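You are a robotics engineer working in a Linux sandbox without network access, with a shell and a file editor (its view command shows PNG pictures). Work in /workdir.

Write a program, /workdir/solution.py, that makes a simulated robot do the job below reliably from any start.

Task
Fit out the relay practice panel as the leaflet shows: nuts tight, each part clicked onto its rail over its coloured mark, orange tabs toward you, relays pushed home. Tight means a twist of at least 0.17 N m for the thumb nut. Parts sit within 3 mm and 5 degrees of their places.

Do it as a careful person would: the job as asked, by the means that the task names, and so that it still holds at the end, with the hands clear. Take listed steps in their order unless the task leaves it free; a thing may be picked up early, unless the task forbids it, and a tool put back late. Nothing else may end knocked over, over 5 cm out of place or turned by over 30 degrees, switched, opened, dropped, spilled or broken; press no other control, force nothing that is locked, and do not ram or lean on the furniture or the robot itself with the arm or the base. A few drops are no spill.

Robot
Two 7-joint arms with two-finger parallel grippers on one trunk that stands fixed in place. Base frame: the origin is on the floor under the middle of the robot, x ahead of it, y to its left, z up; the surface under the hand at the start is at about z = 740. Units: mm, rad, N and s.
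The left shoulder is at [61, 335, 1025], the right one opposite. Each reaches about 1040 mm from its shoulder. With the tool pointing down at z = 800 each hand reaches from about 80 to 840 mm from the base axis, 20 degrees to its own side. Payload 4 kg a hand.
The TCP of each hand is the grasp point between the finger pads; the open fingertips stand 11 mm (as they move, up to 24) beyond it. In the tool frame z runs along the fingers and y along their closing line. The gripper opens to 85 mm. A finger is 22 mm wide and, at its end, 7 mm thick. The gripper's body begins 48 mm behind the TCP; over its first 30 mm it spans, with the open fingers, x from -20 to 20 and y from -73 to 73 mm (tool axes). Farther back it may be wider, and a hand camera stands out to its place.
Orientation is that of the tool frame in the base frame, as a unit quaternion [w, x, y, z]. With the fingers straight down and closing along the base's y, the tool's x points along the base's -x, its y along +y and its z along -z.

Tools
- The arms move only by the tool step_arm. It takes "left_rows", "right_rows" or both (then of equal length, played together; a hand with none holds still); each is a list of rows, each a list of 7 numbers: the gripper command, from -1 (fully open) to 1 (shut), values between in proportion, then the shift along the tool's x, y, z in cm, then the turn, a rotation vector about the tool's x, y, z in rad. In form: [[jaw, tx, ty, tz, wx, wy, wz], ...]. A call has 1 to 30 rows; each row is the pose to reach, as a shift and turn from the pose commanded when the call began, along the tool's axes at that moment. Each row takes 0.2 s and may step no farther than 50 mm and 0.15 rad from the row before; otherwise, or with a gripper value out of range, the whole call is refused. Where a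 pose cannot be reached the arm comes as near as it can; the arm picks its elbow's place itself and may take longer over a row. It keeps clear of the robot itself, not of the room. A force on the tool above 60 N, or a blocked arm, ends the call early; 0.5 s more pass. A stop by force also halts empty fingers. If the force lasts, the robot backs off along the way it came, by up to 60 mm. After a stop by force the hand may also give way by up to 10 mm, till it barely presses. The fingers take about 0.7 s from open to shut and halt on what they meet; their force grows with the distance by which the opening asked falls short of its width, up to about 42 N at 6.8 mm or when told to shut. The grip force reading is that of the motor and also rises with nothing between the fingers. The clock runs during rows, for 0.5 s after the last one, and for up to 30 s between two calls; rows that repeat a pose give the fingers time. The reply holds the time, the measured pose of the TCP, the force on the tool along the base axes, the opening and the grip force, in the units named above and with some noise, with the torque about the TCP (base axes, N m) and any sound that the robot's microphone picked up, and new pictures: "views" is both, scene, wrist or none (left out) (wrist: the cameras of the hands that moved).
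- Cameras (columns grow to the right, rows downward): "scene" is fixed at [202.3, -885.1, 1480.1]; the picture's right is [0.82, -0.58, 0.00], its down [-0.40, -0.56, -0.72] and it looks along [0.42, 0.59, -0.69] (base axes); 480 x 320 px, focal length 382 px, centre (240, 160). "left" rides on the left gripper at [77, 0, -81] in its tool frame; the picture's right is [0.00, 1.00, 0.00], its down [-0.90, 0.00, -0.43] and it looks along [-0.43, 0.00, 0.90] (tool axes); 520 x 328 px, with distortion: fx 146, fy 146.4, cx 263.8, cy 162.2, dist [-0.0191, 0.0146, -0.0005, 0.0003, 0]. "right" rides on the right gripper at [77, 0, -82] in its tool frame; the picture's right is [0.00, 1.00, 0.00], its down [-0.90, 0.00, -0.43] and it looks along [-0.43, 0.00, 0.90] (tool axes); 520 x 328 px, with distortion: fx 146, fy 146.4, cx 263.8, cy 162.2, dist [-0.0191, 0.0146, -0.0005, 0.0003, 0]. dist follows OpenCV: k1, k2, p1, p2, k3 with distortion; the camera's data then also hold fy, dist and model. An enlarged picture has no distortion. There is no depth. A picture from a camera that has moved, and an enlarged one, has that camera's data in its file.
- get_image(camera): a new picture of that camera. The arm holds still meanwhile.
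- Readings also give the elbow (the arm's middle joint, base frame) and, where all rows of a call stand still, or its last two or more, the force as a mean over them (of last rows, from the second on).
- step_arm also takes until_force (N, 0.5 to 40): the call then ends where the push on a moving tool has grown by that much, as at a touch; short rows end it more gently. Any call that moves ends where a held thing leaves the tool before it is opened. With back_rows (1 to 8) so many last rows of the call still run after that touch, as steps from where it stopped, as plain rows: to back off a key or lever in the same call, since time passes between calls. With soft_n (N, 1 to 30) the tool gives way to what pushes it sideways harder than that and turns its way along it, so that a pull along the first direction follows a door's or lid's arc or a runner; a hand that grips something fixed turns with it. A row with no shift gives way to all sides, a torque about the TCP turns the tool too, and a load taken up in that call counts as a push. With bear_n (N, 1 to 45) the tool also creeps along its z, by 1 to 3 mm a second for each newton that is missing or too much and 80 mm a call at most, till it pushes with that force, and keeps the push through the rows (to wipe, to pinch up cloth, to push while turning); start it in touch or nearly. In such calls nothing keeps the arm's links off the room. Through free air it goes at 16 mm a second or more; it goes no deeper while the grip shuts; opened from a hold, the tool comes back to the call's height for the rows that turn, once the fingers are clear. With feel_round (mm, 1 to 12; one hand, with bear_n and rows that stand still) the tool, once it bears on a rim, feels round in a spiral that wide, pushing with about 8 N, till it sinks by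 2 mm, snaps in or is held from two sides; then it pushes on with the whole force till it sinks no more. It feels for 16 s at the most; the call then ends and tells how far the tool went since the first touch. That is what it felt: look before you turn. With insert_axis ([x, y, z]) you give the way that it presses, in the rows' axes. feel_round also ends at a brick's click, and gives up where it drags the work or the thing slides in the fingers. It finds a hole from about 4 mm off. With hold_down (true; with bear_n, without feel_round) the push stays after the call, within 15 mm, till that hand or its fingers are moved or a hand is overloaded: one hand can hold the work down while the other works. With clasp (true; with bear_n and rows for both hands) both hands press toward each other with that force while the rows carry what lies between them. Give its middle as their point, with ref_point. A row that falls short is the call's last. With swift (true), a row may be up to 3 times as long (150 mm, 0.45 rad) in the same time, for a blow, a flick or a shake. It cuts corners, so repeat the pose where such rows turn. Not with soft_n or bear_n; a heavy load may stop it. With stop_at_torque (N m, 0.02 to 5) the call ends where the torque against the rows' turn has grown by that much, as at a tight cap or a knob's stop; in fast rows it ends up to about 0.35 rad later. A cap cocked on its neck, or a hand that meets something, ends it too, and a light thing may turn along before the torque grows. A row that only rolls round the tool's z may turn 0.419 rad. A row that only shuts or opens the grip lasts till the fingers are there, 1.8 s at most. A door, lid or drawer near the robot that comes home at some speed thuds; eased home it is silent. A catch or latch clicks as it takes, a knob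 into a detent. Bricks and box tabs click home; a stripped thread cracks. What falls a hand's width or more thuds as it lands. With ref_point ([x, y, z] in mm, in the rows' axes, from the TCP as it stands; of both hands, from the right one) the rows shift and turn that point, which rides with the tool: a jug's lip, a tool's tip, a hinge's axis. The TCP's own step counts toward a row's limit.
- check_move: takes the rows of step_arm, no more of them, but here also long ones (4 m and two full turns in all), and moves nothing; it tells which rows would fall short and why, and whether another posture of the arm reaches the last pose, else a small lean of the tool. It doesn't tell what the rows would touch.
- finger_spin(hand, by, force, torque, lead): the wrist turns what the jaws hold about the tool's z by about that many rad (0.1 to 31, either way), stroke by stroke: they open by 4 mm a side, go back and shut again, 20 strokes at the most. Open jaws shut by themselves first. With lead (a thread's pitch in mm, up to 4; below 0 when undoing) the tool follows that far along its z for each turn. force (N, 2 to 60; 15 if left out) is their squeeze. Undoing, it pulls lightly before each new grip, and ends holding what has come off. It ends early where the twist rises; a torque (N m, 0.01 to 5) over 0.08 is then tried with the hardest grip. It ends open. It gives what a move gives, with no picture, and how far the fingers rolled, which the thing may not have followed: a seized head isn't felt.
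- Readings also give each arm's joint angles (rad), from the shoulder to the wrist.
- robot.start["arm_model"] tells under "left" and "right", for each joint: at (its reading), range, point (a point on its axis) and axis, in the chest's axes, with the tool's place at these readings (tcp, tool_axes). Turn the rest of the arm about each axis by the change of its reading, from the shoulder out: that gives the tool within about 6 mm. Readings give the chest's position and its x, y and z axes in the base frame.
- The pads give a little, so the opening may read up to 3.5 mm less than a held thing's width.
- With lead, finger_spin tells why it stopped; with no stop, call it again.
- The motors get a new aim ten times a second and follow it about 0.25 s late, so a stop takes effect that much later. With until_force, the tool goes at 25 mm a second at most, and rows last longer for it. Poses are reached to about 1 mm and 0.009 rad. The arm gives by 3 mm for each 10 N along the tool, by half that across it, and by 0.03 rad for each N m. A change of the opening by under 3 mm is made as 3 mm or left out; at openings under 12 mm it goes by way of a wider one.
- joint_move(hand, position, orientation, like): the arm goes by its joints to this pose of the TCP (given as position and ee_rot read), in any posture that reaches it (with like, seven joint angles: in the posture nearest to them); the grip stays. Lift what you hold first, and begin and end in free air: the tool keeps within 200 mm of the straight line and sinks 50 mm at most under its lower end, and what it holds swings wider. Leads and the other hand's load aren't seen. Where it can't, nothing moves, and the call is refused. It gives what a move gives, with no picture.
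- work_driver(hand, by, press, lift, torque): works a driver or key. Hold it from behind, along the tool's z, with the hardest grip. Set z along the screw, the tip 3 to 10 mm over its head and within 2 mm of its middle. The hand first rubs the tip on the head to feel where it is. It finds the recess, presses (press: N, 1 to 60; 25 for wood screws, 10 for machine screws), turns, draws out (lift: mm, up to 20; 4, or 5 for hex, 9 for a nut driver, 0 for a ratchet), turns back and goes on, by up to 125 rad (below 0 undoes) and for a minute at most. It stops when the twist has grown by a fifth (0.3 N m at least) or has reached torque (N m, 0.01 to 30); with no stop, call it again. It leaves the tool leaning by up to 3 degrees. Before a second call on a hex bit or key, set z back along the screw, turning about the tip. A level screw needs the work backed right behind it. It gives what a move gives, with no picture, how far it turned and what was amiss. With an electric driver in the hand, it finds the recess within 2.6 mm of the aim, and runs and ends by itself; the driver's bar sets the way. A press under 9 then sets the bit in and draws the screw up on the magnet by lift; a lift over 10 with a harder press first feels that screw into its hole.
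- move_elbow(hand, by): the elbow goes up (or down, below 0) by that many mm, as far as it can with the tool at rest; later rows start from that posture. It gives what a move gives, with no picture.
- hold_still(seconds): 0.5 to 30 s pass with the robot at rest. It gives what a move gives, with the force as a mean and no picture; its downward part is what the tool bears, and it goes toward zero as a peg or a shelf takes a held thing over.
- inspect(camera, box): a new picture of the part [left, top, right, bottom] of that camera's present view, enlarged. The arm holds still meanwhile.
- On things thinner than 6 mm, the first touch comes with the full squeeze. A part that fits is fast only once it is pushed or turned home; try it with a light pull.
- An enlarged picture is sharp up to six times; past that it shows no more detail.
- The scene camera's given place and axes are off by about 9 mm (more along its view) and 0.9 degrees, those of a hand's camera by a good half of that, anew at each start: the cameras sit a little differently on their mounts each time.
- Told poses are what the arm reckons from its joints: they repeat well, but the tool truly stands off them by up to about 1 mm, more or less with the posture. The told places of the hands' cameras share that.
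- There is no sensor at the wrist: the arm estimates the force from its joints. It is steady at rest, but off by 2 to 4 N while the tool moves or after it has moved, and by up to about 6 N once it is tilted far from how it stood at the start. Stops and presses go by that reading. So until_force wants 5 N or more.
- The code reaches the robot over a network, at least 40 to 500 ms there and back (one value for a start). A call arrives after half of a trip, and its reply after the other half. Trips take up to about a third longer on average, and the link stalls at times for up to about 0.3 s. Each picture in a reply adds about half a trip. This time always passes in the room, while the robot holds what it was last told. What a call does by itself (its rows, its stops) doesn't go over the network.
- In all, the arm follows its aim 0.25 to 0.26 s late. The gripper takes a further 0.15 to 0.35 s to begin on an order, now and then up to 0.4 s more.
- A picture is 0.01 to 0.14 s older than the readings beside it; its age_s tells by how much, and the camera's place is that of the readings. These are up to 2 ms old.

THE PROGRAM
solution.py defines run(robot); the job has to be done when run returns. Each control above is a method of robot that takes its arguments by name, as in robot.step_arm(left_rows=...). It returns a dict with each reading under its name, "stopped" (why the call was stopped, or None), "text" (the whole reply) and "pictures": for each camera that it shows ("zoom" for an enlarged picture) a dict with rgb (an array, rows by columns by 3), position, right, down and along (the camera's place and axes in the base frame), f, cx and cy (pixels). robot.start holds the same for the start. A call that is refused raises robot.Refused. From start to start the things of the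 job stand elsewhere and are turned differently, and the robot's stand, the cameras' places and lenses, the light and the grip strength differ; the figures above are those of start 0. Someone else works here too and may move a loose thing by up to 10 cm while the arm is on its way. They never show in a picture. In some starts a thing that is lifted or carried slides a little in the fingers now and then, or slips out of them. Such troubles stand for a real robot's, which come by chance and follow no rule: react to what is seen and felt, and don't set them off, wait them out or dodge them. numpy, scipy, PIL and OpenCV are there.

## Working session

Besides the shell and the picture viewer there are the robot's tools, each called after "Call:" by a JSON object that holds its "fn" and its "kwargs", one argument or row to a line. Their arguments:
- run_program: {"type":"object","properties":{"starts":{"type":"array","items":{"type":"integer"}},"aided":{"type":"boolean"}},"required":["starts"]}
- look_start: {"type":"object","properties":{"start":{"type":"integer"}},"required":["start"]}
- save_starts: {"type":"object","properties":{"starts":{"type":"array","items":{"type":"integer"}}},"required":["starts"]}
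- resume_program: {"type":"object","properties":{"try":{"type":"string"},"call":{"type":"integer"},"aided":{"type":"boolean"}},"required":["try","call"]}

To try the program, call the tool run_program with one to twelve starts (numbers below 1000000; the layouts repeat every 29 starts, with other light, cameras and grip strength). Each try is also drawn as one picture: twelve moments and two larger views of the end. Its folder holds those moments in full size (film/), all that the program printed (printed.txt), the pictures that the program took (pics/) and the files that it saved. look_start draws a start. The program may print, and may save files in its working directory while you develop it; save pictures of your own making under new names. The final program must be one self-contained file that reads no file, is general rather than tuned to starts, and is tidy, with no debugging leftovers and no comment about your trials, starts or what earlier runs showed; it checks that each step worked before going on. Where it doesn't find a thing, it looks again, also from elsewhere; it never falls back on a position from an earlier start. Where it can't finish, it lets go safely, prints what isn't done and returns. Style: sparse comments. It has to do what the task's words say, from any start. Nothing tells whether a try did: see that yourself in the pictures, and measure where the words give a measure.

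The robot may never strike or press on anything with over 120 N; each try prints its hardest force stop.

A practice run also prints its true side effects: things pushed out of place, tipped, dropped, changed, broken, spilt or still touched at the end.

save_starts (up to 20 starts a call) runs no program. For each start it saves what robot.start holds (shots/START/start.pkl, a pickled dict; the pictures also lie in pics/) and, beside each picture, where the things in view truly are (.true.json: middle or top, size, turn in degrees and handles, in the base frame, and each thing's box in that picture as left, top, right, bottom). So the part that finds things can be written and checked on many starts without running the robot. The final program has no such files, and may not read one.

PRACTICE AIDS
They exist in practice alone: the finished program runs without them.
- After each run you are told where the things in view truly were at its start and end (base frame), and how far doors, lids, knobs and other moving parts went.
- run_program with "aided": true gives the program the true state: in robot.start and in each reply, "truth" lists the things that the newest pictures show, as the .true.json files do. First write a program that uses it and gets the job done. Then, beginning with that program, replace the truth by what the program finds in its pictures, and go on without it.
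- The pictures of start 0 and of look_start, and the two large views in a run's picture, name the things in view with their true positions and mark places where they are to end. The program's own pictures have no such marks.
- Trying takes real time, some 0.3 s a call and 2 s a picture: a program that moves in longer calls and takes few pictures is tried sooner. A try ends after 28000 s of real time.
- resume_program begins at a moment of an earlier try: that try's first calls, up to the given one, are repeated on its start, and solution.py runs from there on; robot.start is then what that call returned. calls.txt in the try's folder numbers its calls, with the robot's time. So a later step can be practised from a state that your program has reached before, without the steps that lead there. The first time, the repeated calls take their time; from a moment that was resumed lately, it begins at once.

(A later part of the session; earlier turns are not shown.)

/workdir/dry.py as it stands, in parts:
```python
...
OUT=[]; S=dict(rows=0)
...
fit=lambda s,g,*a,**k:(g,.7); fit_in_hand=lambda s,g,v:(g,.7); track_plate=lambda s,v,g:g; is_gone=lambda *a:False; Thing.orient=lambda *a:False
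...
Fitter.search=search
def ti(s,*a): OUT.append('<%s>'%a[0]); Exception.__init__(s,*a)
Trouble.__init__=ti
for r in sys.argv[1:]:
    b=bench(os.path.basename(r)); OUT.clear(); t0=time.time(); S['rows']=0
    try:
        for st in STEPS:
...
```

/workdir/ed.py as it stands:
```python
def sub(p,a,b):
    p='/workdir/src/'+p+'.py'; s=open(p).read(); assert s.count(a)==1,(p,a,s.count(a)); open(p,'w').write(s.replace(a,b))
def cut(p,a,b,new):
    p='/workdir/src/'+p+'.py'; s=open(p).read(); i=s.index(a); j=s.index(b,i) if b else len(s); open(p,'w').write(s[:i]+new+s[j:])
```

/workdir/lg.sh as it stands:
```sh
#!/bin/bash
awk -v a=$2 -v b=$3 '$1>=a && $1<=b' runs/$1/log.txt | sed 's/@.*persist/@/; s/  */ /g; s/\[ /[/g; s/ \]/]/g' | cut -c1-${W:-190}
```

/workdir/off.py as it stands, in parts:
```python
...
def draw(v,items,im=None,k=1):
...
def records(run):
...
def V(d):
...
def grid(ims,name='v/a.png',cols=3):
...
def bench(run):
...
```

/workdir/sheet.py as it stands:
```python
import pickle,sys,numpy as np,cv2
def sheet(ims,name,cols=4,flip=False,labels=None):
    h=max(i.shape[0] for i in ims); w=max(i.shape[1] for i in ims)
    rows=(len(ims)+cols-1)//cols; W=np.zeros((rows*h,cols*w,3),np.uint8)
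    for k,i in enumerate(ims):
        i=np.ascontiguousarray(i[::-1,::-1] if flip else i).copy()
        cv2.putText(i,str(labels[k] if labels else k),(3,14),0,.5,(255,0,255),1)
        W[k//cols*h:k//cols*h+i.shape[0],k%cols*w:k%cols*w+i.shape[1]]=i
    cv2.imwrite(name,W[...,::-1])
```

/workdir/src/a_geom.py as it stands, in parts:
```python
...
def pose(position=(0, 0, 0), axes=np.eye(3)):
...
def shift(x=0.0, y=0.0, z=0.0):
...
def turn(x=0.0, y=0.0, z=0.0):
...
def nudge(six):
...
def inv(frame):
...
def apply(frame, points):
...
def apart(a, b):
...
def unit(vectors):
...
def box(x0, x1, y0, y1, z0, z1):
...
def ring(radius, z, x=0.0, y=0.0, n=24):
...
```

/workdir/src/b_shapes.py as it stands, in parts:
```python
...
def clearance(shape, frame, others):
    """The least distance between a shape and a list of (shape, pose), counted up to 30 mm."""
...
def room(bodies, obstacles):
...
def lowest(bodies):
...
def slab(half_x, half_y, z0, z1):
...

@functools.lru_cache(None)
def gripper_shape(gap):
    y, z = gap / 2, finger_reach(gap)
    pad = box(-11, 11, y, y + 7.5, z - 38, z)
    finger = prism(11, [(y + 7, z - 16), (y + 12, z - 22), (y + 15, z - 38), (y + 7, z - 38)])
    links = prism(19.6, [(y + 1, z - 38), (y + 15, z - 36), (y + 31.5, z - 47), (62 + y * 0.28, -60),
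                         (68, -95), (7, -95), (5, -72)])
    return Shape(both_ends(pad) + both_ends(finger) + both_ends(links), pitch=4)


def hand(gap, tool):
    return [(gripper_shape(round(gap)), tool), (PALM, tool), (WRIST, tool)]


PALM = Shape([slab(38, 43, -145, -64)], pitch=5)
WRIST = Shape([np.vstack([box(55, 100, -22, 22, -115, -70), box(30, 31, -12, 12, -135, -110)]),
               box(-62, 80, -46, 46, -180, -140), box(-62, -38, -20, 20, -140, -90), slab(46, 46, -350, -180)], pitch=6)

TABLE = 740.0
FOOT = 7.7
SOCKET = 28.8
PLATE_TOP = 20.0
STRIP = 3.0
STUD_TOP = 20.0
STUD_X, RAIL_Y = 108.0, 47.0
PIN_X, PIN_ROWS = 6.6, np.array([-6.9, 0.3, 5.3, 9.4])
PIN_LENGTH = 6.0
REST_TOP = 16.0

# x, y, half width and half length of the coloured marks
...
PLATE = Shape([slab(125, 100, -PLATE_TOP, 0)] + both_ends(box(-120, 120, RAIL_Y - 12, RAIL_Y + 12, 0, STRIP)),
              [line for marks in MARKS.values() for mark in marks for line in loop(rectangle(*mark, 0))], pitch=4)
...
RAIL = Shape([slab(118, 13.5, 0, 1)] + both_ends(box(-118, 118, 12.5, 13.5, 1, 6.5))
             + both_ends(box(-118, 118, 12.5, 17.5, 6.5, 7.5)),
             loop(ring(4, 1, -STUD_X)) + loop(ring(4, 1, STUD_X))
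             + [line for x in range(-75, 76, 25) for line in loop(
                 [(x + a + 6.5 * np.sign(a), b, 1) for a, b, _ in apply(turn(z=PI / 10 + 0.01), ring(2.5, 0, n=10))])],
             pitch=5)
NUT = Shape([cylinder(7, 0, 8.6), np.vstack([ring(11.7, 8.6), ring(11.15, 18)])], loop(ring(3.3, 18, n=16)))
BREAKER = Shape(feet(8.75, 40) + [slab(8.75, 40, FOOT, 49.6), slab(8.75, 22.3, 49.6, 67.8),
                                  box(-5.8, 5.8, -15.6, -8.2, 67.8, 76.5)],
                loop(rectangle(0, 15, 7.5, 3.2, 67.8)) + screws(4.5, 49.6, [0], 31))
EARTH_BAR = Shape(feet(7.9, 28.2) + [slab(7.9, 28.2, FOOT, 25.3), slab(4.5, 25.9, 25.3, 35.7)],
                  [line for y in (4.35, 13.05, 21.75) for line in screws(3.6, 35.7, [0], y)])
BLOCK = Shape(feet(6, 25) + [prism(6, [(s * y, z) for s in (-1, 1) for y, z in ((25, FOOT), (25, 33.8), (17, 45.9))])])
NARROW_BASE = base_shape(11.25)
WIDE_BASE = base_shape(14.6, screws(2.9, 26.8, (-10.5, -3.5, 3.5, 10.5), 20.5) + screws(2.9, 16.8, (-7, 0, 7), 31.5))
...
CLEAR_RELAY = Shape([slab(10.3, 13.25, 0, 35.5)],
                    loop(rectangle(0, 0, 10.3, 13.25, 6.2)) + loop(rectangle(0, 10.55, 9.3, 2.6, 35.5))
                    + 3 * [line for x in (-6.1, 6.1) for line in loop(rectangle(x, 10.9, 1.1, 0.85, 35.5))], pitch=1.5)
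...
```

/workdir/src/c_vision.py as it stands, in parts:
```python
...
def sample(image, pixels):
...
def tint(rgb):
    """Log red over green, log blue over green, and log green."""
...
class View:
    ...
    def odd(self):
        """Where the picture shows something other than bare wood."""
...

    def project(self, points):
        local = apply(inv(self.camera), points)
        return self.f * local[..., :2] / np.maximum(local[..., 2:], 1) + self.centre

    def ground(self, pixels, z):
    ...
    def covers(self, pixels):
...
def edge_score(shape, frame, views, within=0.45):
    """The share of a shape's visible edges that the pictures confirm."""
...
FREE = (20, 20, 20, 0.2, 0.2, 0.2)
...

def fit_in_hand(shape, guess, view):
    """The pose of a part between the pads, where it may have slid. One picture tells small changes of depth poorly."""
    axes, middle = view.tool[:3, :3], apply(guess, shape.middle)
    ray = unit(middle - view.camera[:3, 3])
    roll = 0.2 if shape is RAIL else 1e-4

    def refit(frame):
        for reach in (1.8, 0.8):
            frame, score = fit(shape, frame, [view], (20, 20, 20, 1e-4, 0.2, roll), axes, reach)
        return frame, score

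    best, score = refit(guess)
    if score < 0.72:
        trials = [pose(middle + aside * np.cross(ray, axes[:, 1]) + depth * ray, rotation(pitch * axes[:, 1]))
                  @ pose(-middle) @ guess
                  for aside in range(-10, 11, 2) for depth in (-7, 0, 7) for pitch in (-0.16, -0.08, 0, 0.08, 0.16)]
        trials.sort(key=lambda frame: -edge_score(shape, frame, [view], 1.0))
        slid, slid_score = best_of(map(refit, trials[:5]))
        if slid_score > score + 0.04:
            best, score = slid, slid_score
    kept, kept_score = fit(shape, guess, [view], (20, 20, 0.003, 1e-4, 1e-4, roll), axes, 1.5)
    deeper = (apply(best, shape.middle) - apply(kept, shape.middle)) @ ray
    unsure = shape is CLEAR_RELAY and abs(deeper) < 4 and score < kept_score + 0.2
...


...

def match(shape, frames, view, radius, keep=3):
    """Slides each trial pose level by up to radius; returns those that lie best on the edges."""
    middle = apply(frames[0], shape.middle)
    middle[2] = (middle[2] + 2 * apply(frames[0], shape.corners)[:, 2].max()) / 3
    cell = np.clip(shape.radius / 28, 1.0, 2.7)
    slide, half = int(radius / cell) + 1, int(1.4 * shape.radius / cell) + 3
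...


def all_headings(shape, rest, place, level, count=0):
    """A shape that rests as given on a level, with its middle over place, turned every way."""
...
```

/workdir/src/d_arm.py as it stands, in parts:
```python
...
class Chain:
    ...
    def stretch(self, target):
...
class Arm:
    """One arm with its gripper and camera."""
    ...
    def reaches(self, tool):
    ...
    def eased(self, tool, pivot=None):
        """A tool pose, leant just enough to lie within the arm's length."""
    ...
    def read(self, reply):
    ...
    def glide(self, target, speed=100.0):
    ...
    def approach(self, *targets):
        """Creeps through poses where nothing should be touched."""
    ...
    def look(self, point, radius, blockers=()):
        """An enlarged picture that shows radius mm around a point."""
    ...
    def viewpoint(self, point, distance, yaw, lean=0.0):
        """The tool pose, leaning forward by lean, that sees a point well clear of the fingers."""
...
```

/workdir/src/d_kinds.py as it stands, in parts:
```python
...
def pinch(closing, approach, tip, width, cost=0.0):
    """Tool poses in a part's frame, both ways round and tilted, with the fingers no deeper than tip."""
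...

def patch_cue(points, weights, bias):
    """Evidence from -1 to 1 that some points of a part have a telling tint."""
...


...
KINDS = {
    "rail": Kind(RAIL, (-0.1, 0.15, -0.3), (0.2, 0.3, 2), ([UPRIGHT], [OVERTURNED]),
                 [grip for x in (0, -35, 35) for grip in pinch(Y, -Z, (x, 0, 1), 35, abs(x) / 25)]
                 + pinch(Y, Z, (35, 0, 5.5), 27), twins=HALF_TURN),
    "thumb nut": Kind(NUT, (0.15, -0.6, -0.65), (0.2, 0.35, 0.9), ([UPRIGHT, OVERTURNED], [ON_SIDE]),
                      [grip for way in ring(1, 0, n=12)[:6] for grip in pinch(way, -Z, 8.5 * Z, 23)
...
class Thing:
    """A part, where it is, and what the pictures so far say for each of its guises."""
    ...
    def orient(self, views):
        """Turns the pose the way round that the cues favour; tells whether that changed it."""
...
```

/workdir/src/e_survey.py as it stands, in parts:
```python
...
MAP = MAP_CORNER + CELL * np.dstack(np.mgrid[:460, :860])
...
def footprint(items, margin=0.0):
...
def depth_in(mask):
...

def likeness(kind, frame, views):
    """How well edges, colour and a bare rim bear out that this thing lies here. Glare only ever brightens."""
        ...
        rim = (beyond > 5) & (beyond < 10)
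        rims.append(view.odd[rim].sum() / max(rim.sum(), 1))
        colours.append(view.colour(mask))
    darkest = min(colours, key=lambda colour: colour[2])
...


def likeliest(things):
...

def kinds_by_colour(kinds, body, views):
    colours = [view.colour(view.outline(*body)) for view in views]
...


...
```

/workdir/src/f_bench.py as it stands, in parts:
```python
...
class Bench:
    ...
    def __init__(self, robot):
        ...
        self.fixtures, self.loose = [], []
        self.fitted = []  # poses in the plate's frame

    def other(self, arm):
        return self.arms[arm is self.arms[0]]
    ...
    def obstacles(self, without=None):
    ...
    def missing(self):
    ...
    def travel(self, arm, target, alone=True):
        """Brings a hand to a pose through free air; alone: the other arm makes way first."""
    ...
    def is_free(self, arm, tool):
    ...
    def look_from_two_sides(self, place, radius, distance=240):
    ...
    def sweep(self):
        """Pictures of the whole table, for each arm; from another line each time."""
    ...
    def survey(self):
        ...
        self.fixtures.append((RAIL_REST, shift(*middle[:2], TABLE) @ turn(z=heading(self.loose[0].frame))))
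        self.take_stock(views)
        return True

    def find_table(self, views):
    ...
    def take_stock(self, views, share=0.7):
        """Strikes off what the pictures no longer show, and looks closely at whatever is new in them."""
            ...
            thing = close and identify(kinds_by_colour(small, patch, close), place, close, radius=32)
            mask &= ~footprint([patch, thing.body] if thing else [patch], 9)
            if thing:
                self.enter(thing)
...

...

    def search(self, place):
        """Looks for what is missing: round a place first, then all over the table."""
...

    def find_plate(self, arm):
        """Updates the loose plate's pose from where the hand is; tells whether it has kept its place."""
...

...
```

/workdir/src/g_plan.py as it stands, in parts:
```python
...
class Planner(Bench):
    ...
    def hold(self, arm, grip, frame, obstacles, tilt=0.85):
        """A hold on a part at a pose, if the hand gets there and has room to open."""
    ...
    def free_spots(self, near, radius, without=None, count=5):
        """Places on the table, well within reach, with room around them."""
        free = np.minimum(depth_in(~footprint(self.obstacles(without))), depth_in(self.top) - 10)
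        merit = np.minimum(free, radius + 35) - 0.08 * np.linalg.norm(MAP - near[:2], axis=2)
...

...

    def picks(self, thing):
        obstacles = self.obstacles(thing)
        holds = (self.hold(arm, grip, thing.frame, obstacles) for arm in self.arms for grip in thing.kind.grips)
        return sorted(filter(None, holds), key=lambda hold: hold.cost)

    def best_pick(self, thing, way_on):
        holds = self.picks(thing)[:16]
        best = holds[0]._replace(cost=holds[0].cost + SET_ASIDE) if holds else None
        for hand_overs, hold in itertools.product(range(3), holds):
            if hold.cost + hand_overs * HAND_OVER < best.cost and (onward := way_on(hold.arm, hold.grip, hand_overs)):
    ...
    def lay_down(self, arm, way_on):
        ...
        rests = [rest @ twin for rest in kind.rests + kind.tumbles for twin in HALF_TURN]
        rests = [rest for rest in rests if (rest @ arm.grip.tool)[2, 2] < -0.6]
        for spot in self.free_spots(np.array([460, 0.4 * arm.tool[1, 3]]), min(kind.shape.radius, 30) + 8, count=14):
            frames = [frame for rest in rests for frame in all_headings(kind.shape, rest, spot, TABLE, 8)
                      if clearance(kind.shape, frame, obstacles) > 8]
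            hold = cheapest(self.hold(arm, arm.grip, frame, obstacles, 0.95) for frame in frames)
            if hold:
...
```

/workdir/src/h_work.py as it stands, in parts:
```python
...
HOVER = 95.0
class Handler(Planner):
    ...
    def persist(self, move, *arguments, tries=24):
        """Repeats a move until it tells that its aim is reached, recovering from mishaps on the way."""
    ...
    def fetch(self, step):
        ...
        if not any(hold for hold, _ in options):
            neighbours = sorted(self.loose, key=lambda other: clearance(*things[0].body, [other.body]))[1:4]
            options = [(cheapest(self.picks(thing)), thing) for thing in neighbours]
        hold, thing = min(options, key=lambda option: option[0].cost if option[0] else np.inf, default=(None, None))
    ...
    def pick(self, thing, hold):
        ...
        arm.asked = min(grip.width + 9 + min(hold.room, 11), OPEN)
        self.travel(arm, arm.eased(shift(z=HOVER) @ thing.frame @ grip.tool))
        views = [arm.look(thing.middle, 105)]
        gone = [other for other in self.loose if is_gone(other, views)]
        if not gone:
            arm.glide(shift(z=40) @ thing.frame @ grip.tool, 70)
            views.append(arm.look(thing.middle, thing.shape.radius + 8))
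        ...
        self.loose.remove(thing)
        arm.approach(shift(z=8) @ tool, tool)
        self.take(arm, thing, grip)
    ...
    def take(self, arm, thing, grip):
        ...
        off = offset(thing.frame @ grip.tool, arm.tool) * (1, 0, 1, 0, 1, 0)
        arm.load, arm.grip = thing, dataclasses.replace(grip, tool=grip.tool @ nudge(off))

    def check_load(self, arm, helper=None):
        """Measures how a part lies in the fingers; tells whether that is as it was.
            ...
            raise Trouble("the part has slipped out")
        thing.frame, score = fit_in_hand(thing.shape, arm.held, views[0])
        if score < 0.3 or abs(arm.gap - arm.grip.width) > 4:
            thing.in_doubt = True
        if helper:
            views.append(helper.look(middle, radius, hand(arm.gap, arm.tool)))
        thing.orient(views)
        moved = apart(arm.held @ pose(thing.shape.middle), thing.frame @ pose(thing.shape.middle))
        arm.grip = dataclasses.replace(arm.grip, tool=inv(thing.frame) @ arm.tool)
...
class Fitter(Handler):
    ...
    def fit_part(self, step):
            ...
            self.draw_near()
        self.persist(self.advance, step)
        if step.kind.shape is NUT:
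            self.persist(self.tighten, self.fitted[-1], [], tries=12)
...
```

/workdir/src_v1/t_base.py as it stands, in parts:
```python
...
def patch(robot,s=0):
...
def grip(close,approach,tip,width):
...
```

View /workdir/v/a.png

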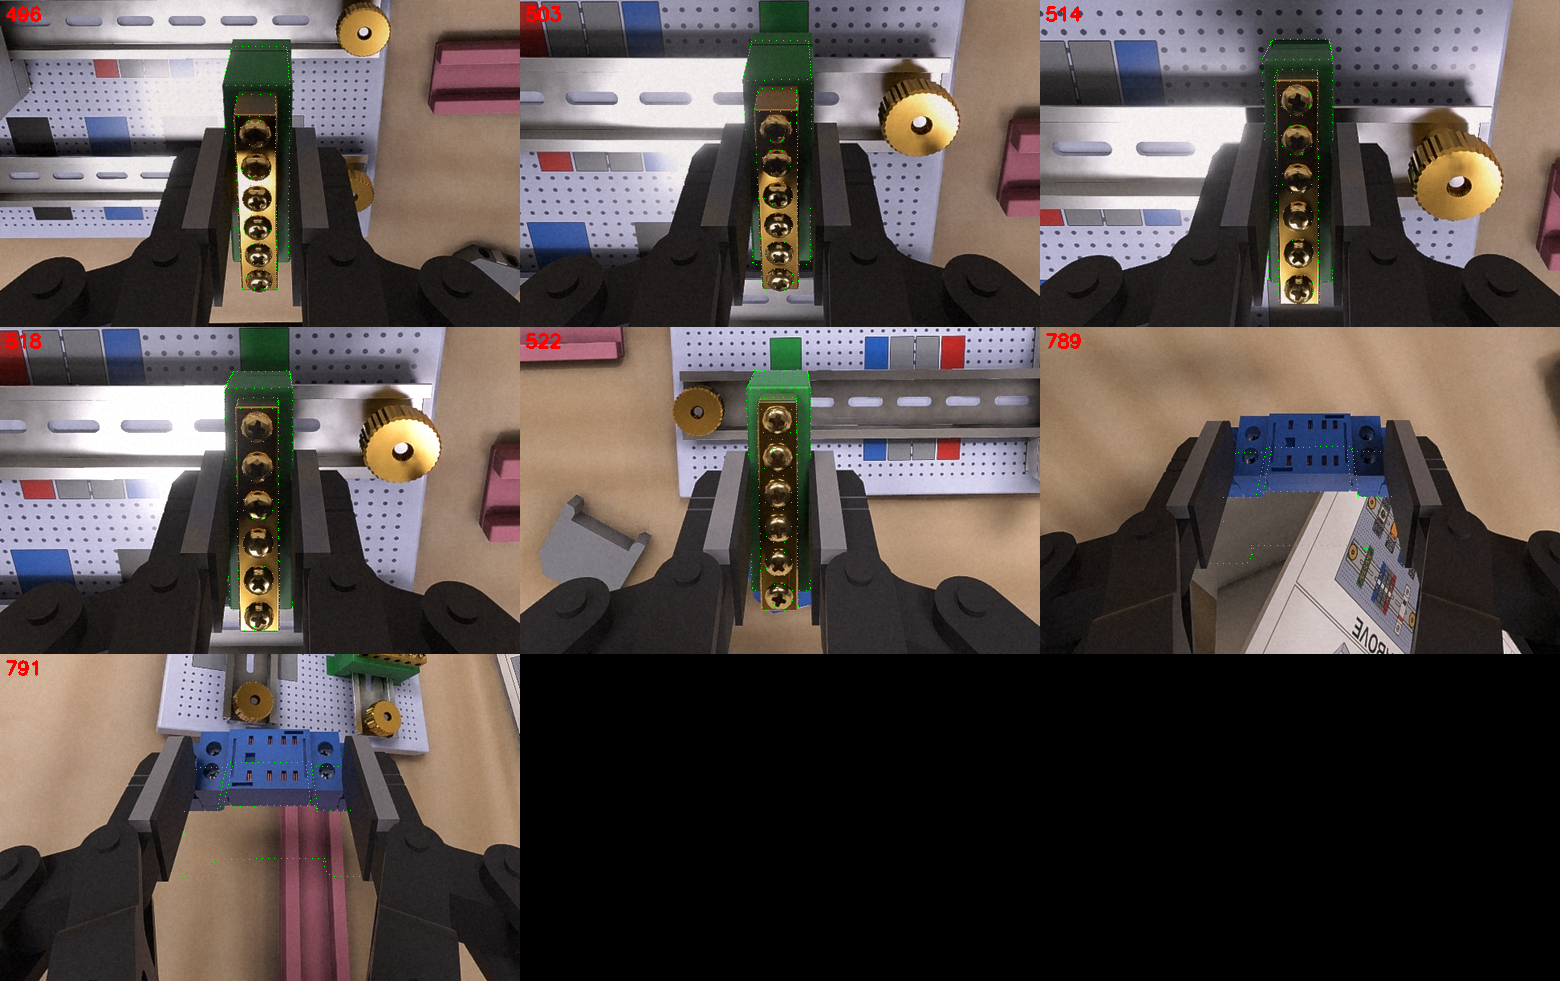

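```bash
cd /workdir && W=120 ./lg.sh 022_start12 625 642; W=120 ./lg.sh 022_start12 775 812;  W=120 ./lg.sh 022_start12 970 995; echo; W=120 ./lg.sh 022_start14 393 408; echo;  W=120 ./lg.sh 022_start17 611 628; W=120 ./lg.sh 022_start17 908 940; echo; for s in 1 2 12 14 16 17 18; do awk '/=====/{p=$4} /push True/&&(p=="clear"||p=="amber"||p=="timer"){n=split($0,a,"side"); m=split(a[1],b," "); printf "%s>%s  ",b[5],b[m]} END{print ""}' runs/022_start$s/log.txt; done; grep -A1 -E "spin|SEATED" runs/022_start12/log.txt | grep -E "spin|SEATED" | head -26 | sed 's/  */ /g' | cut -c1-110
```

```text
 627 1932 SEATED [-0.1 -0.1 0. -0. 0. 0.1] 0.80
 627 1932 ===== grey block real 2053 cpu 174
 627 1932 pick grey block [327.8 -175.5 746.] left y[0 1 0] z[1. 0. 0.] w50 cost 4.40 room 30.00
 630 1946 TROUBLE something has been moved @ advance fetch pick
 778 2248 SEATED [0. -0.2 0. -0. 0. 0.] 0.74
 778 2248 ===== blue base real 2354 cpu 203
 778 2248 pick blue base [710.7 -167.9 751.3] right y[0 1 0] z[-1. 0. 0.] w52 cost 3.29 room 24.89
 786 2272 take [-0.5 -0.7 -0.7 0.4 0.1 -0.] gap 52.10 F [1.5 -2.9 0.4]
 789 2276 held [-3.3 0. -2.5 -0. -4.2 0.] 0.32
 789 2276 SHIFTED False
 789 2276 hand_over [424.3 -152.6 846.9] y[1 0 0] z[0. 0. -1.] w22 3.29
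 791 2283 held [0. 0. -0. -0. 0. 0.] 0.26
 791 2283 SHIFTED True
 791 2283 set_aside
 795 2298 touch [2.6 0.4 -33.6 -0.1 0. -0.2] [0.6 0.6 -2.]
 805 2317 identify [402. -172.] 2 -> blue base 0.61 [394.4 -166.2 751.3] [0.1 -3.8] 1.3s
 805 2317 stock: missing []
 805 2317 pick blue base [394.4 -166.2 751.3] left y[0 1 0] z[-1. 0. 0.] w52 cost 3.29 room 20.59
 974 2660 take [-0.4 -0.3 0.3 0.1 0. -0.1] gap 28.10 F [-1. 3.5 -1.6]
 977 2664 held [0.1 -0.8 0. -0. 0. -0.] 0.66
 978 2664 seat left y[0 1 0] z[0. -0. -1.] w26
 979 2670 > step_arm stopped in row 11 (left hand): the held thing left the tool; the commanded pose is now the measured
 979 2670 TROUBLE the right arm stopped: stopped in row 11 (left hand): the held thing left the tool; the commanded pose
 993 2703 identify [622. -154.] 13 -> clear relay 0.53 [623.6 -145.4 753.3] [-1.2 -1.8 -2.9 -2.9] 6.4s
 993 2703 stock: missing []
 993 2703 pick clear relay [623.6 -145.4 753.3] right y[1 0 0] z[0. 1. 0.] w21 cost 3.00 room 26.43

 393 1102 ===== thumb nut real 1372 cpu 150
 393 1102 pick thumb nut [319.9 203.6 749.] left y[1 0 0] z[0. 0. -1.] w23 cost 1.60 room 30.00
 397 1109 TROUBLE something has been moved @ advance fetch pick

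 616 1773 TROUBLE something has been moved @ advance fetch pick
 627 1787 identify [690. -302.] 12 -> grey block 0.55 [686.3 -297.6 746.] [0.] 4.3s
 627 1787 stock: missing []
 627 1787 pick grey block [686.3 -297.6 746.] right y[0 1 0] z[1. 0. 0.] w50 cost 4.40 room 19.22
 910 2290 SEATED [-0.5 -0.5 -0. -0. 0. -0.2] 0.57
 910 2290 ===== clear relay real 2555 cpu 241
 910 2290 pick clear relay [725.6 -230.7 750.3] right y[0 0 -1] z[-1. -0.2 -0.] w42 cost 19.00 room 17.32
 919 2316 take [-0.1 0.9 0.3 0.2 -0.2 -0.1] gap 41.90 F [0.6 -0.9 0.2]
 922 2319 held [0.2 0.1 -0. 0. 0. -0.] 0.71
 922 2319 set_aside
 925 2329 touch [-2. -0.3 -7.6 0.1 -0.2 0.2] [0.5 -0.7 1.5]
 936 2347 identify [398. -140.] 13 -> clear relay 0.59 [398. -138.5 750.3] [2.2 -3.4 -3. -2.9] 6.5s
 936 2347 stock: missing []
 936 2347 pick clear relay [398. -138.5 750.3] left y[0 1 0] z[-1. 0. 0.] w26 cost 3.00 room 26.72

4.2:5>-1.3:0  6.3:8>0.7:2  6.1:5>0.5:1  6.2:3>1.1:-3  
5.1:5>0.7:0  6.2:5>0.4:-2  6.5:8>1.6:2  4.0:8>-1.1:1  
5.5:4>0.7:-0  3.3:4>-2.0:-3  5.4:5>1.1:-3  6.2:4>0.2:-2  
2.9:4>-1.7:-1  5.0:6>-0.5:0  5.5:4>-0.4:-2  5.1:4>-0.6:1  
5.7:8>-0.2:1  5.8:6>0.7:-1  5.5:6>0.5:1  5.5:7>0.6:-0  
5.6:7>0.8:-1  5.0:7>0.0:1  5.1:5>0.1:-2  5.3:3>0.2:-2  
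5.4:4>1.1:-1  6.2:6>1.0:2  5.3:7>0.3:-2  5.2:6>-0.6:-1  
 174 369 SEATED [-0.6 -0. 0. -0. 0. -0.2] 0.69
 199 415 SEATED [-0.5 0.6 -0. -0. 0. 0.2] 0.73
 223 462 SEATED [-0. -0.4 5.8 -0. -0. 3.3] 0.57
 226 465 SEATED [-0. -0. 6.6 -0. -0. 0. ] 0.58
 230 534 spin 14.84 6 35.10 [-1.4 1.2 -0.7] [-0.03, -0.16, 0.03]
 235 540 SEATED [-0. -0. 4.2 -0. 0. -0. ] 0.70
 239 619 spin 15.88 6 35.10 [-0.9 1.3 0.9] [-0.07, 0.02, 0.05]
 244 625 SEATED [-0. -0. 1.8 0. 0. -0. ] 0.67
 248 684 > finger_spin the twist at the wrist rose to the torque asked for []
 248 684 spin 7.82 5 35.10 [-1.6 1.2 -0.7] [-0.05, -0.2, -0.02]
 253 689 SEATED [-0. -0. 0.6 0. -0. 0. ] 0.65
 257 708 > finger_spin the twist at the wrist rose to the torque asked for []
 257 708 spin 0.19 2 35.10 [0.1 0.3 0.9] [0.09, 0.16, 0.13]
 283 755 SEATED [-0.1 -0.4 5.8 -0. -0. 4.1] 0.53
 286 758 SEATED [-0. -0. 6.8 0. -0. 0. ] 0.59
 290 827 spin 15.18 6 34.30 [-0.4 0.9 -0.6] [-0.03, 0.03, 0.0]
 296 843 SEATED [-0. -0. 4.4 0. 0. -0. ] 0.61
 300 915 spin 17.98 6 34.30 [-0.8 0.4 0.6] [0.12, -0.13, -0.05]
 305 920 SEATED [-0. -0. 1.3 0. 0. -0. ] 0.59
 309 973 > finger_spin the twist at the wrist rose to the torque asked for []
 309 973 spin 4.85 5 35.10 [-1.2 1.6 -0.7] [-0.12, -0.21, 0.12]
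 314 978 SEATED [ 0. 0. 0.8 0. -0. -0. ] 0.66
 318 996 > finger_spin the twist at the wrist rose to the torque asked for []
 318 996 spin 0.02 2 34.30 [-1.1 1.4 -1.4] [-0.08, -0.12, 0.1]
 344 1043 SEATED [ 0. -0.4 5.8 -0. -0. -10.8] 0.49
 347 1047 SEATED [ 0. 0. 6.7 0. -0. -0. ] 0.65
```

```bash
cd /workdir && cp -r src src_v2 && W=110 ./lg.sh 022_start1 255 290 | grep -v held;  W=110 ./lg.sh 022_start1 1156 1180 | grep -E "pick|ident"; W=110 ./lg.sh 022_start12 960 970 | grep hand_over; python3 - <<'E'
from ed import *
# (a) in-hand
sub('c_vision','''    def project(self, points):''','''    def carried(self, step):
        """This picture, after the camera and all that it showed have moved by step."""
        view = copy.copy(self)
        view.camera, view.tool = step @ self.camera, step @ self.tool
        view.blockers = [(shape, step @ frame) for shape, frame in self.blockers]
        return view

    def project(self, points):''')
sub('c_vision','def fit_in_hand(shape, guess, view):','def fit_in_hand(shape, guess, view):')
sub('h_work','''        thing.frame, score = fit_in_hand(thing.shape, arm.held, views[0])
''','''        thing.frame, score = fit_in_hand(thing.shape, arm.held, views[0])
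        # Unless the part has plainly slid, the earlier pictures of this grip have a say too.
        earlier = thing.views[-3:] if edge_score(thing.shape, arm.held, views) > 0.8 * score else []
        thing.views = [view.carried(arm.tool @ inv(view.tool)) for view in earlier] + views
        if earlier:
            thing.frame = max(thing.frame, arm.held, key=lambda frame: edge_score(thing.shape, frame, thing.views))
''')
sub('h_work','''        arm.load, arm.grip = thing, dataclasses.replace(grip, tool=grip.tool @ nudge(off))
''','''        arm.load, arm.grip = thing, dataclasses.replace(grip, tool=grip.tool @ nudge(off))
        thing.views = []
''')
# (b) lay down
sub('g_plan','''            frames = [frame for rest in rests for frame in all_headings(kind.shape, rest, spot, TABLE, 8)
                      if clearance(kind.shape, frame, obstacles) > 8]
''','''            frames = [frame for rest, level in rests for frame in all_headings(kind.shape, rest, spot, level, 8)
                      if clearance(kind.shape, frame, obstacles) > 8]
''')
sub('g_plan','''        rests = [rest for rest in rests if (rest @ arm.grip.tool)[2, 2] < -0.6]
''','''        rests = [(rest, TABLE + max(0, 2 + lowest([(kind.shape, rest)]) - lowest(hand(arm.gap, rest @ arm.grip.tool))))
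                 for rest in rests if (rest @ arm.grip.tool)[2, 2] < -0.6]
''')
# (c) strays
sub('c_vision','def match(shape, frames, view, radius, keep=3):','def match(shape, frames, view, radius, keep=3, finest=1.0):')
sub('c_vision','cell = np.clip(shape.radius / 28, 1.0, 2.7)','cell = np.clip(shape.radius / 28, finest, 2.7)')
sub('e_survey','''def kinds_by_colour(''','''def find_tumbled(kind, place, views, known):
    """A thing that may lie in any way at all on the known things near a place, or None."""
    shape, count = kind.shape, 150
    slants = [turn(x=np.arccos(1 - 2 * k / count)) @ turn(z=2.4 * k) for k in range(count + 1)]
    slants = [slant @ pose(-shape.middle) for slant in slants if np.ptp(apply(slant, shape.corners)[:, 2]) < 80]
    frames = [frame for slant in slants for frame in all_headings(shape, slant, place, place[2] + lowest([(shape, slant)]))]
    things = []
    for view in views[:2]:
        for frame in match(shape, frames, view, 14 + shape.radius / 4, keep=16, finest=1.7):
            ray = unit(apply(frame, shape.middle) - view.camera[:3, 3])
            frame = max((pose(d * ray) @ frame for d in range(-20, 21, 4)), key=lambda f: edge_score(shape, f, views, 2))
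            for reach in (4, 2.5):
                frame = fit(shape, frame, views, FREE, reach=reach)[0]
            if clearance(shape, frame, known) > -3 and lowest([(shape, frame)]) > TABLE - 3:
                things.append(Thing(kind, frame, likeness(kind, frame, views, known), views))
    best = likeliest(things)
    if best and best.likeness > 0.25:
        best.orient(views)
        return best
    return None


def changed_patches(before, now, level):
    """The pixels of each patch that differs between two pictures from one place, the most striking first."""
    pixels = np.dstack(np.indices(now.rgb.shape[:2])[::-1])
    earlier = before.project(now.ground(pixels, level))
    old, new = (cv2.GaussianBlur(tint(rgb), (0, 0), 1) for rgb in (sample(before.rgb, earlier), now.rgb))
    old += np.median(new - old, axis=(0, 1))
    beyond = new - np.clip(new, cv2.erode(old, None), cv2.dilate(old, None))
    change = np.linalg.norm(beyond * (2, 2, 1), axis=2) * cv2.erode(np.uint8(before.covers(earlier)), np.ones((7, 7)))
    labels, count = ndimage.label(cv2.GaussianBlur(np.minimum(change, 0.25), (0, 0), 2.5) > 0.08)
    patches = [labels == k + 1 for k in range(count)]
    return [pixels[patch] for patch in sorted(patches, key=lambda patch: -change[patch].sum()) if patch.sum() > 150]


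def locate_patch(pixels, view, others):
    """Where a patch of one picture is, from the level at which the other pictures agree with it."""
    def disagreement(points):
        return sum(abs(tint(sample(other.rgb, other.project(points))) - tints).mean(0) @ (2, 2, 1) for other in others)

    pixels = pixels[::1 + len(pixels) // 2000]
    tints = tint(sample(view.rgb, pixels))
    return min((view.ground(pixels, z) for z in TABLE + np.arange(6, 110, 3)), key=disagreement).mean(0)


def kinds_by_colour(''')
sub('e_survey','def likeness(kind, frame, views):','def likeness(kind, frame, views, known=()):')
sub('e_survey','''        rims.append(view.odd[rim].sum() / max(rim.sum(), 1))
''','''        rims.append(0.3 if known else view.odd[rim].sum() / max(rim.sum(), 1))
''')
sub('f_bench','''        self.fitted = []  # poses in the plate's frame
''','''        self.fitted = []  # poses in the plate's frame
        self.records = {}
''')
sub('f_bench','''        self.take_stock(views)
        return True
''','''        self.take_stock(views)
        return self.record(*self.fixtures[1])
''')
sub('f_bench','''            mask &= ~footprint([patch, thing.body] if thing else [patch], 9)
''','''            if close and len(self.missing()) < 3 and not (thing and thing.likeness > 0.42):
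                thing = likeliest([thing, *(find_tumbled(kind, place + 8 * Z, close, self.obstacles())
                                            for kind in self.missing() if kind is not rail)])
            mask &= ~footprint([patch, thing.body] if thing else [patch], 9)
''')
cut('f_bench','    def search(self, place):','    def find_plate(','''    def record(self, shape, frame):
        """Keeps a picture of a thing from above, against which whatever falls on it later will stand out."""
        options = [(arm, arm.viewpoint(frame[:3, 3], 300, yaw)) for arm in self.arms for yaw in (0, 0.8, 1.6, 2.4)]
        for arm, tool in sorted(options, key=lambda option: np.dot(apart(option[0].tool, option[1]), (1, 50))):
            if self.is_free(arm, tool):
                self.travel(arm, tool)
                self.records[shape] = arm, arm.look(frame[:3, 3], 165).carried(inv(frame))
                return True
        return False

    def rummage(self, shape, frame):
        """Looks for what is missing on a thing that was recorded."""
        if shape not in self.records or not self.missing():
            return
        arm, before = self.records[shape]
        before = before.carried(frame)
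        self.travel(arm, before.tool)
        now = arm.look(frame[:3, 3], 165)
        for pixels in changed_patches(before, now, frame[2, 3])[:4]:
            for kind in self.missing():
                views = self.look_from_two_sides(now.ground(pixels.mean(0), frame[2, 3] + 25), kind.shape.radius + 35)
                thing = views and find_tumbled(kind, locate_patch(pixels, now, views) - 7 * Z, views, self.obstacles())
                if thing:
                    self.loose.append(thing)

    def search(self, place):
        """Looks for what is missing: round a place first, then on the plate and the channel, then all over."""
        self.take_stock(self.look_from_two_sides(np.r_[place[:2], TABLE], 190, 340))
        self.rummage(PLATE, self.plate)
        self.rummage(*self.fixtures[1])
        if self.missing():
            views = sum(self.sweep().values(), [])
            self.take_stock(views)
            self.take_stock(views, 0.3)

''')
sub('h_work','''        self.persist(self.advance, step)
''','''        self.persist(lambda: self.record(PLATE, self.plate), tries=3)
        self.persist(self.advance, step)
''')
sub('h_work','''        self.travel(arm, arm.eased(shift(z=HOVER) @ thing.frame @ grip.tool))
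        views = [arm.look(thing.middle, 105)]''','''        closing = (thing.frame @ grip.tool)[:3, 1]
        up = unit(Z - closing[2] * closing)
        self.travel(arm, arm.eased(pose(40 * up + (HOVER - 40) * Z) @ thing.frame @ grip.tool))
        views = [arm.look(thing.middle, 105)]''')
sub('h_work','arm.glide(shift(z=40) @ thing.frame @ grip.tool, 70)','arm.glide(pose(40 * up) @ thing.frame @ grip.tool, 70)')
sub('h_work','arm.approach(shift(z=8) @ tool, tool)','arm.approach(pose(8 * up) @ tool, tool)')
sub('g_plan','depth_in(self.top) - 10)','depth_in(self.top) - 45)')
E
cat >> dry.py <<'E'
E
python3 - <<'E'
s=open('/workdir/dry.py').read()
s=s.replace("def ti(s,*a)","""Arm.look=lambda a,*r,**k:type('V',(),dict(tool=a.tool,carried=lambda s,x:s))(); edge_score=lambda *a:.7
m_=Arm.move
def move(a,rows):
    if a.load:
        d=min(r[0,3] for r in rows)-S['front']
        if d<30 and d<min(a.aim[0,3],rows[-1][0,3])-S['front']-8: OUT.append('{edge %.0f}'%d)
    return m_(a,rows)
Arm.move=move
def ti(s,*a)""").replace("S['rows']=0\n    try","S['rows']=0; S['front']=MAP[b.top][:,0].min()\n    try")
open('/workdir/dry.py','w').write(s)
E
export OMP_NUM_THREADS=1; python3 dry.py runs/022_start{1,2,12,13} & python3 dry.py runs/022_start{14,16,17,18}; wait
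```

```text
 256 593 > finger_spin the twist at the wrist rose to the torque asked for []
 256 593 spin 0.02 2 34.30 [-0.5 2.1 1.3] [-0.24, 0.02, 0.01]
 258 596 ===== thumb nut real 836 cpu 124
 258 596 pick thumb nut [403.2 333.9 749.] left y[1 0 0] z[0. 0. -1.] w23 cost 1.60 room 30.00
 265 611 take [0.4 0. -0.5 -0.1 0.2 0.1] gap 23.00 F [1.1 1.6 -0.7]
 280 634 identify [442. 340.] 4 -> thumb nut 0.31 [441.8 338.6 749.] [0.] 3.7s
 280 634 stock: missing []
 280 634 pick thumb nut [481.1 299.5 749.] left y[-1 0 0] z[0. 0. -1.] w23 cost 1.60 room 19.20
 287 652 take [0.2 -0.4 0. 0.2 0.1 -0.1] gap 22.60 F [0.7 0.6 -0.4]
 290 655 seat left y[-1 0 0] z[-0. -0. -1.] w23
1169 2560 identify [532. -310.] 13 -> timer 0.64 [526.6 -300.6 750.6] [3.4 -2.2 -1.9 -2.4] 6.4s
1169 2560 pick timer [526.6 -300.6 750.6] right y[0 1 0] z[-1. 0. 0.] w28 cost 3.00 room 9.59
 964 2630 hand_over [422.8 -220.5 843.4] y[0 1 0] z[0. 0. -1.] w26 3.00
start1 70s 3365 rows ra:l1 thnu:l2 thnu:r2 thnu:l2 cibr:l0 eaba:l3 rebl:r4 grbl:r5 blbl:l4 nablba:r3 blba:r3 wiblba:r0 grba:r7 clre:r3 amre:r3 ti:r3
start14 74s 3548 rows ra:l1 thnu:l2 cibr:l0 eaba:l6 rebl:r3 grbl:r4 blbl:r4 nablba:r3 blba:l3 wiblba:r0 grba:r3 clre:r3 amre:r3 ti:r3 [slide 8/8 room 23]
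start2 68s 3390 rows ra:l1 thnu:l2 cibr:l0 eaba:l4 rebl:r6 grbl:r4 grbl:r5 blbl:r4 nablba:l3 blba:r3 wiblba:r3 grba:l3 clre:l3 {edge -2} clre:r3 amre:r3 ti:r3 [slide 39/39 room 7]
start16 65s 3282 rows ra:l1 thnu:l2 cibr:l0 eaba:l3 rebl:r3 grbl:r4 grbl:r7 blbl:r4 nablba:r4 blba:l3 wiblba:r0 grba:r1 clre:r3 amre:r5 ti:r3 [slide 6/6 room 23]
start12 65s 3430 rows ra:l1 thnu:l2 cibr:l0 eaba:l3 rebl:r3 grbl:r4 grbl:l4 blbl:r4 nablba:l3 blba:r3 wiblba:r0 grba:r1 clre:l3 clre:r3 amre:l3 {edge -12} ti:r3
start17 75s 3604 rows ra:l1 thnu:l2 cibr:l0 eaba:l3 rebl:l3 grbl:r4 blbl:r5 nablba:l4 blba:r3 wiblba:r0 grba:r1 clre:r3 clre:r19 ASIDE clre:l3 amre:r3 ti:r3
start18 67s 3247 rows ra:l1 thnu:l2 cibr:l0 eaba:l3 rebl:r3 grbl:l4 grbl:l5 blbl:r4 nablba:r3 blba:l3 wiblba:r0 grba:r8 clre:l3 amre:r3 ti:l3
start13 78s 3372 rows ra:l1 [slide 15/15 room 11] thnu:l2 thnu:l3 cibr:l0 eaba:l5 rebl:r6 grbl:r4 grbl:r5 blbl:r4 nablba:l3 blba:r0 wiblba:l0 grba:r1 clre:r3 amre:r0 ASIDE amre:l0 ASIDE amre:l0 ASIDE amre:l0 ASIDE amre:l0 ASIDE amre:l0 ASIDE amre:l0 ASIDE amre:l0 ASIDE amre:l0 ASIDE amre:l0 ASIDE amre:l0 ASIDE amre:l0 ASIDE <it did not work> FAILED
```

```bash
cd /workdir && grep -E "amber|blue base" runs/022_start13/log.txt | head -3; cat > i5.py <<'E'
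from off import *
ims=[]
for t,d in records(sys.argv[1]):
    if t=='identify' and (d['name'] in sys.argv[2:] or str(d['views'][1]['n']) in sys.argv[2:]):
        vs=[V(x) for x in d['views']]; print(d['frame'])
        ims+=[draw(v,[(KINDS[d['name']].shape,d['frame'])] if d['name'] else []) for v in vs]
grid(ims[:9],cols=2 if len(ims)<5 else 3)
E
OMP_NUM_THREADS=1 python3 i5.py 022_start13 "amber relay" "blue base"
```

```text
 114   191 identify [ 654. -136.] 5 -> amber relay 0.49 [ 651.4 -133.5  750.6] [ 0.9 -0.9 -2.3 -2.9] 3.7s
 126   220 identify [ 508. -210.] 2 -> blue base 0.58 [ 477.9 -209.9  754.4] [-1. -4.] 1.3s
[[   0.      0.57   -0.82  666.02]
 [   0.      0.82    0.57 -143.62]
 [   1.     -0.     -0.    750.55]
 [   0.      0.      0.      1.  ]]
[[   0.03    1.     -0.    481.  ]
 [  -1.      0.03   -0.   -209.8 ]
 [  -0.      0.      1.    740.  ]
 [   0.      0.      0.      1.  ]]
```

View /workdir/v/a.png

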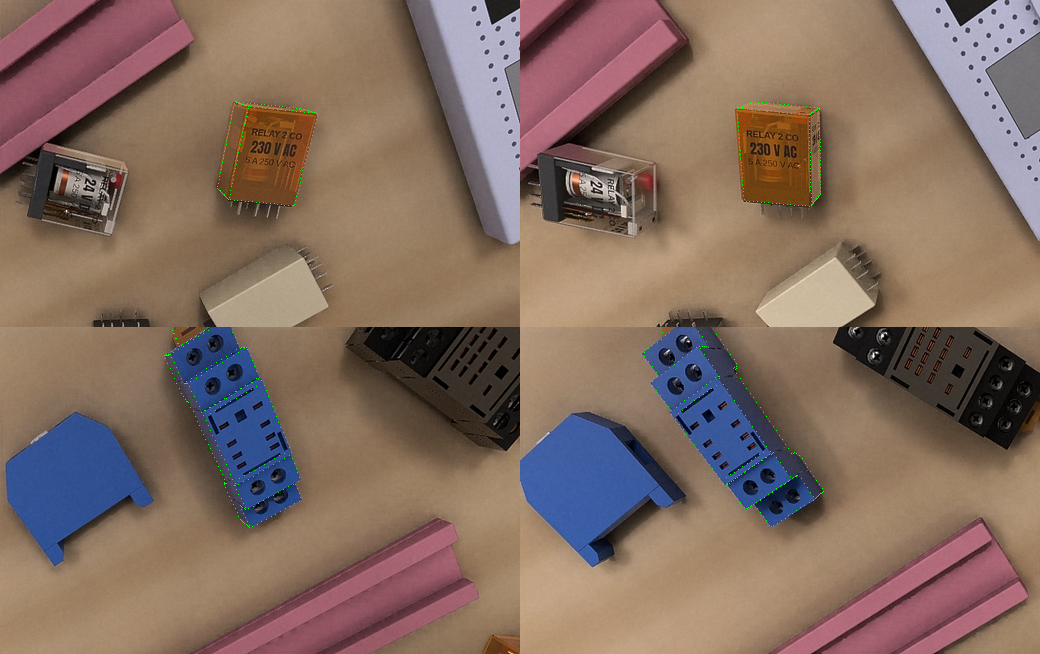

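```bash
cd /workdir && python3 - <<'E'
from ed import *
sub('d_kinds','''def patch_cue(''','''@functools.lru_cache(None)
def nips(shape):
    """Shallow grips all round a part, for when it lies where its usual grips have no room."""
    if shape is NUT:
        return [grip for way in ring(1, 0, n=12) for grip in pinch(np.cross(way, Z), way, 4 * way + 13.3 * Z, 23, 3)
                + pinch(Z, way, 9 * Z, 18, 4) + pinch(way, -Z, 12 * Z, 23, 2)]
    if shape is RAIL:
        return [grip for x in (-105, -70, 70, 105)
                for grip in pinch(Y, -Z, (x, 0, 3), 35, abs(x) / 20) + pinch(Y, Z, (x, 0, 5), 27, abs(x) / 20)]
    cores = {BLOCK: [(0, slab(6, 25, FOOT, 42)), (1, slab(6, 25, 0, 33.8))],
             BREAKER: [(0, slab(8.75, 40, FOOT, 49.6)), (0, slab(8.75, 22.3, 49.6, 67.8)),
                       (1, slab(8.75, 22.3, 59, 67.8)), (2, box(-8.75, 8.75, 5, 6, FOOT, 67.8))],
             EARTH_BAR: [(0, slab(7.9, 28.2, FOOT, 25.3)), (1, slab(7.9, 28.2, 0, 25.3))]}
    for base, half in ((NARROW_BASE, 11.25), (WIDE_BASE, 14.6)):
        cores[base] = [(0, slab(half, 33, FOOT, 26.8)), (2, slab(half, 6, FOOT, SOCKET))]
    half_x, half_y, top = shape.corners.max(0)
    relay = [(0, shape.solids[0]), (1, shape.solids[0]), (2, slab(half_x, half_y, -PIN_LENGTH, top))]
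    grips = []
    for axis, core in cores.get(shape, relay):
        middle, size, closing = core.mean(0), np.ptp(core, axis=0), np.eye(3)[axis]
        for way in (sign * np.roll(closing, k) for k in (1, 2) for sign in (1, -1)):
            across = np.cross(way, closing)
            for side in (0, -1, 1):
                tip = middle + way * (7.5 - size / 2) + side * across * np.maximum(size / 2 - 2, 0)
                grips += pinch(closing, way, tip, size[axis], 3 + abs(side) + axis)
    return grips


def patch_cue(''')
cut('g_plan','    def picks(self, thing):','    def best_pick(','''    def picks(self, thing):
        obstacles = self.obstacles(thing)
        for grips in (thing.kind.grips, nips(thing.shape)):
            holds = [self.hold(arm, grip, thing.frame, obstacles) for arm in self.arms for grip in grips]
            if any(holds):
                return sorted(filter(None, holds), key=lambda hold: hold.cost)
        return []

''')
sub('h_work','''            neighbours = sorted(self.loose, key=lambda other: clearance(*things[0].body, [other.body]))[1:4]
''','''            neighbours = [other for other in self.loose if clearance(*things[0].body, [other.body]) < 30]
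''')
E
export OMP_NUM_THREADS=1; python3 dry.py runs/022_start13 & python3 dry.py runs/019_start20; wait
```

```text
start13 73s 3313 rows ra:l1 [slide 15/15 room 11] thnu:l2 thnu:l3 cibr:l0 eaba:l5 rebl:r6 grbl:r4 grbl:r5 blbl:r4 nablba:l3 blba:r0 wiblba:l0 grba:r1 clre:r3 clre:r10 amre:r3 ti:r4 [slide 20/20 room 13]
start20 89s 3102 rows ra:l1 ra:r4 [slide 9/9 room 20] thnu:l12 ASIDE thnu:r2 thnu:l12 ASIDE thnu:r2 thnu:l2 thnu:l9 cibr:l5 eaba:l3 rebl:r6 grbl:r4 grbl:r5 blbl:r5 <the right arm does not reach> blbl:r6 nablba:l4 blba:r9 wiblba:r6 grba:r3 clre:r7 <the clear relay cannot be taken hold of> FAILED
```

```bash
cd /workdir && cat > i6.py <<'E'
from off import *
b=bench('019_start20'); t=max((t for t in b.loose if t.shape is CLEAR_RELAY),key=lambda t:t.middle[0]); print(t.frame,b.fixtures[0][1],clearance(*t.body,b.fixtures))
arm=b.arms[1]; obs=b.obstacles(t); print(np.linalg.norm(t.middle[:2]-arm.chain.shoulder[:2]))
for g in t.kind.grips+nips(t.shape):
    tool=t.frame@g.tool
    if -tool[2,2]>.65 and arm.chain.stretch(tool)<arm.chain.longest+12:
        print(tool[:3,1],tool[:3,2],round(arm.chain.stretch(tool)-arm.chain.longest),round(arm.chain.stretch(shift(z=55)@tool)-arm.chain.longest),arm.reaches(tool),[round(clearance(*x,obs)) for x in hand(g.width+9,tool)],round(lowest(hand(g.width,tool))-TABLE))
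E
OMP_NUM_THREADS=1 python3 i6.py; python3 i5.py 019_start20 "clear relay" >/dev/null; ls shots/20/pics
```

```text
[[  -0.     -1.      0.07  922.03]
 [   0.      0.07    1.   -375.04]
 [  -1.      0.      0.    750.55]
 [   0.      0.      0.      1.  ]] [[  0.98   0.2    0.   833.77]
 [ -0.2    0.98   0.   -73.83]
 [ -0.    -0.     1.   740.  ]
 [  0.     0.     0.     1.  ]] 27.640771912889335
865.9602192991476
[0.07 1.   0.  ] [ 0.48 -0.03 -0.88] -16 -12 True [-13, 11, 10] 4
[0.07 1.   0.  ] [ 0.68 -0.05 -0.73] -84 -84 True [-10, 15, 13] 4
[-0.07 -1.   -0.  ] [ 0.48 -0.03 -0.88] -16 -13 True [-13, 11, 8] 4
[-0.07 -1.   -0.  ] [ 0.68 -0.05 -0.73] -84 -84 True [-10, 15, 16] 4
[0.07 1.   0.  ] [ 0.48 -0.03 -0.88] -16 -11 True [-13, 11, 10] 13
[0.07 1.   0.  ] [ 0.68 -0.05 -0.73] -84 -84 True [-10, 15, 18] 13
[-0.07 -1.   -0.  ] [ 0.48 -0.03 -0.88] -16 -12 True [-13, 11, 8] 13
[-0.07 -1.   -0.  ] [ 0.68 -0.05 -0.73] -85 -84 True [-10, 15, 20] 13
[0.07 1.   0.  ] [ 0.48 -0.03 -0.88] -27 -23 True [-11, 13, 11] 13
[0.07 1.   0.  ] [ 0.68 -0.05 -0.73] -96 -95 True [-8, 16, 10] 13
[-0.07 -1.   -0.  ] [ 0.48 -0.03 -0.88] -27 -23 True [-11, 13, 10] 13
[-0.07 -1.   -0.  ] [ 0.68 -0.05 -0.73] -96 -95 True [-8, 16, 28] 13
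[0.07 1.   0.  ] [ 0.48 -0.03 -0.88] -4 0 True [-14, 10, 9] 13
[0.07 1.   0.  ] [ 0.68 -0.05 -0.73] -73 -73 True [-11, 13, 12] 13
[-0.07 -1.   -0.  ] [ 0.48 -0.03 -0.88] -4 0 True [-14, 10, 7] 13
[-0.07 -1.   -0.  ] [ 0.68 -0.05 -0.73] -73 -73 True [-11, 13, 13] 13
[0.07 1.   0.  ] [ 0.73 -0.05 -0.68] -111 -113 True [-8, 17, 1] 2
[-0.07 -1.   -0.  ] [ 0.73 -0.05 -0.68] -112 -113 True [-8, 17, 29] 4
[0.07 1.   0.  ] [ 0.73 -0.05 -0.68] -111 -113 True [-8, 17, 0] -6
[-0.07 -1.   -0.  ] [ 0.73 -0.05 -0.68] -111 -113 True [-8, 17, 23] -4
[0.07 1.   0.  ] [ 0.73 -0.05 -0.68] -112 -113 True [-8, 17, 7] 10
[-0.07 -1.   -0.  ] [ 0.73 -0.05 -0.68] -112 -113 True [-8, 17, 30] 12
000_left.json
000_left.png
000_left.true.json
000_right.json
000_right.png
000_right.true.json
000_scene.json
000_scene.png
000_scene.true.json
```

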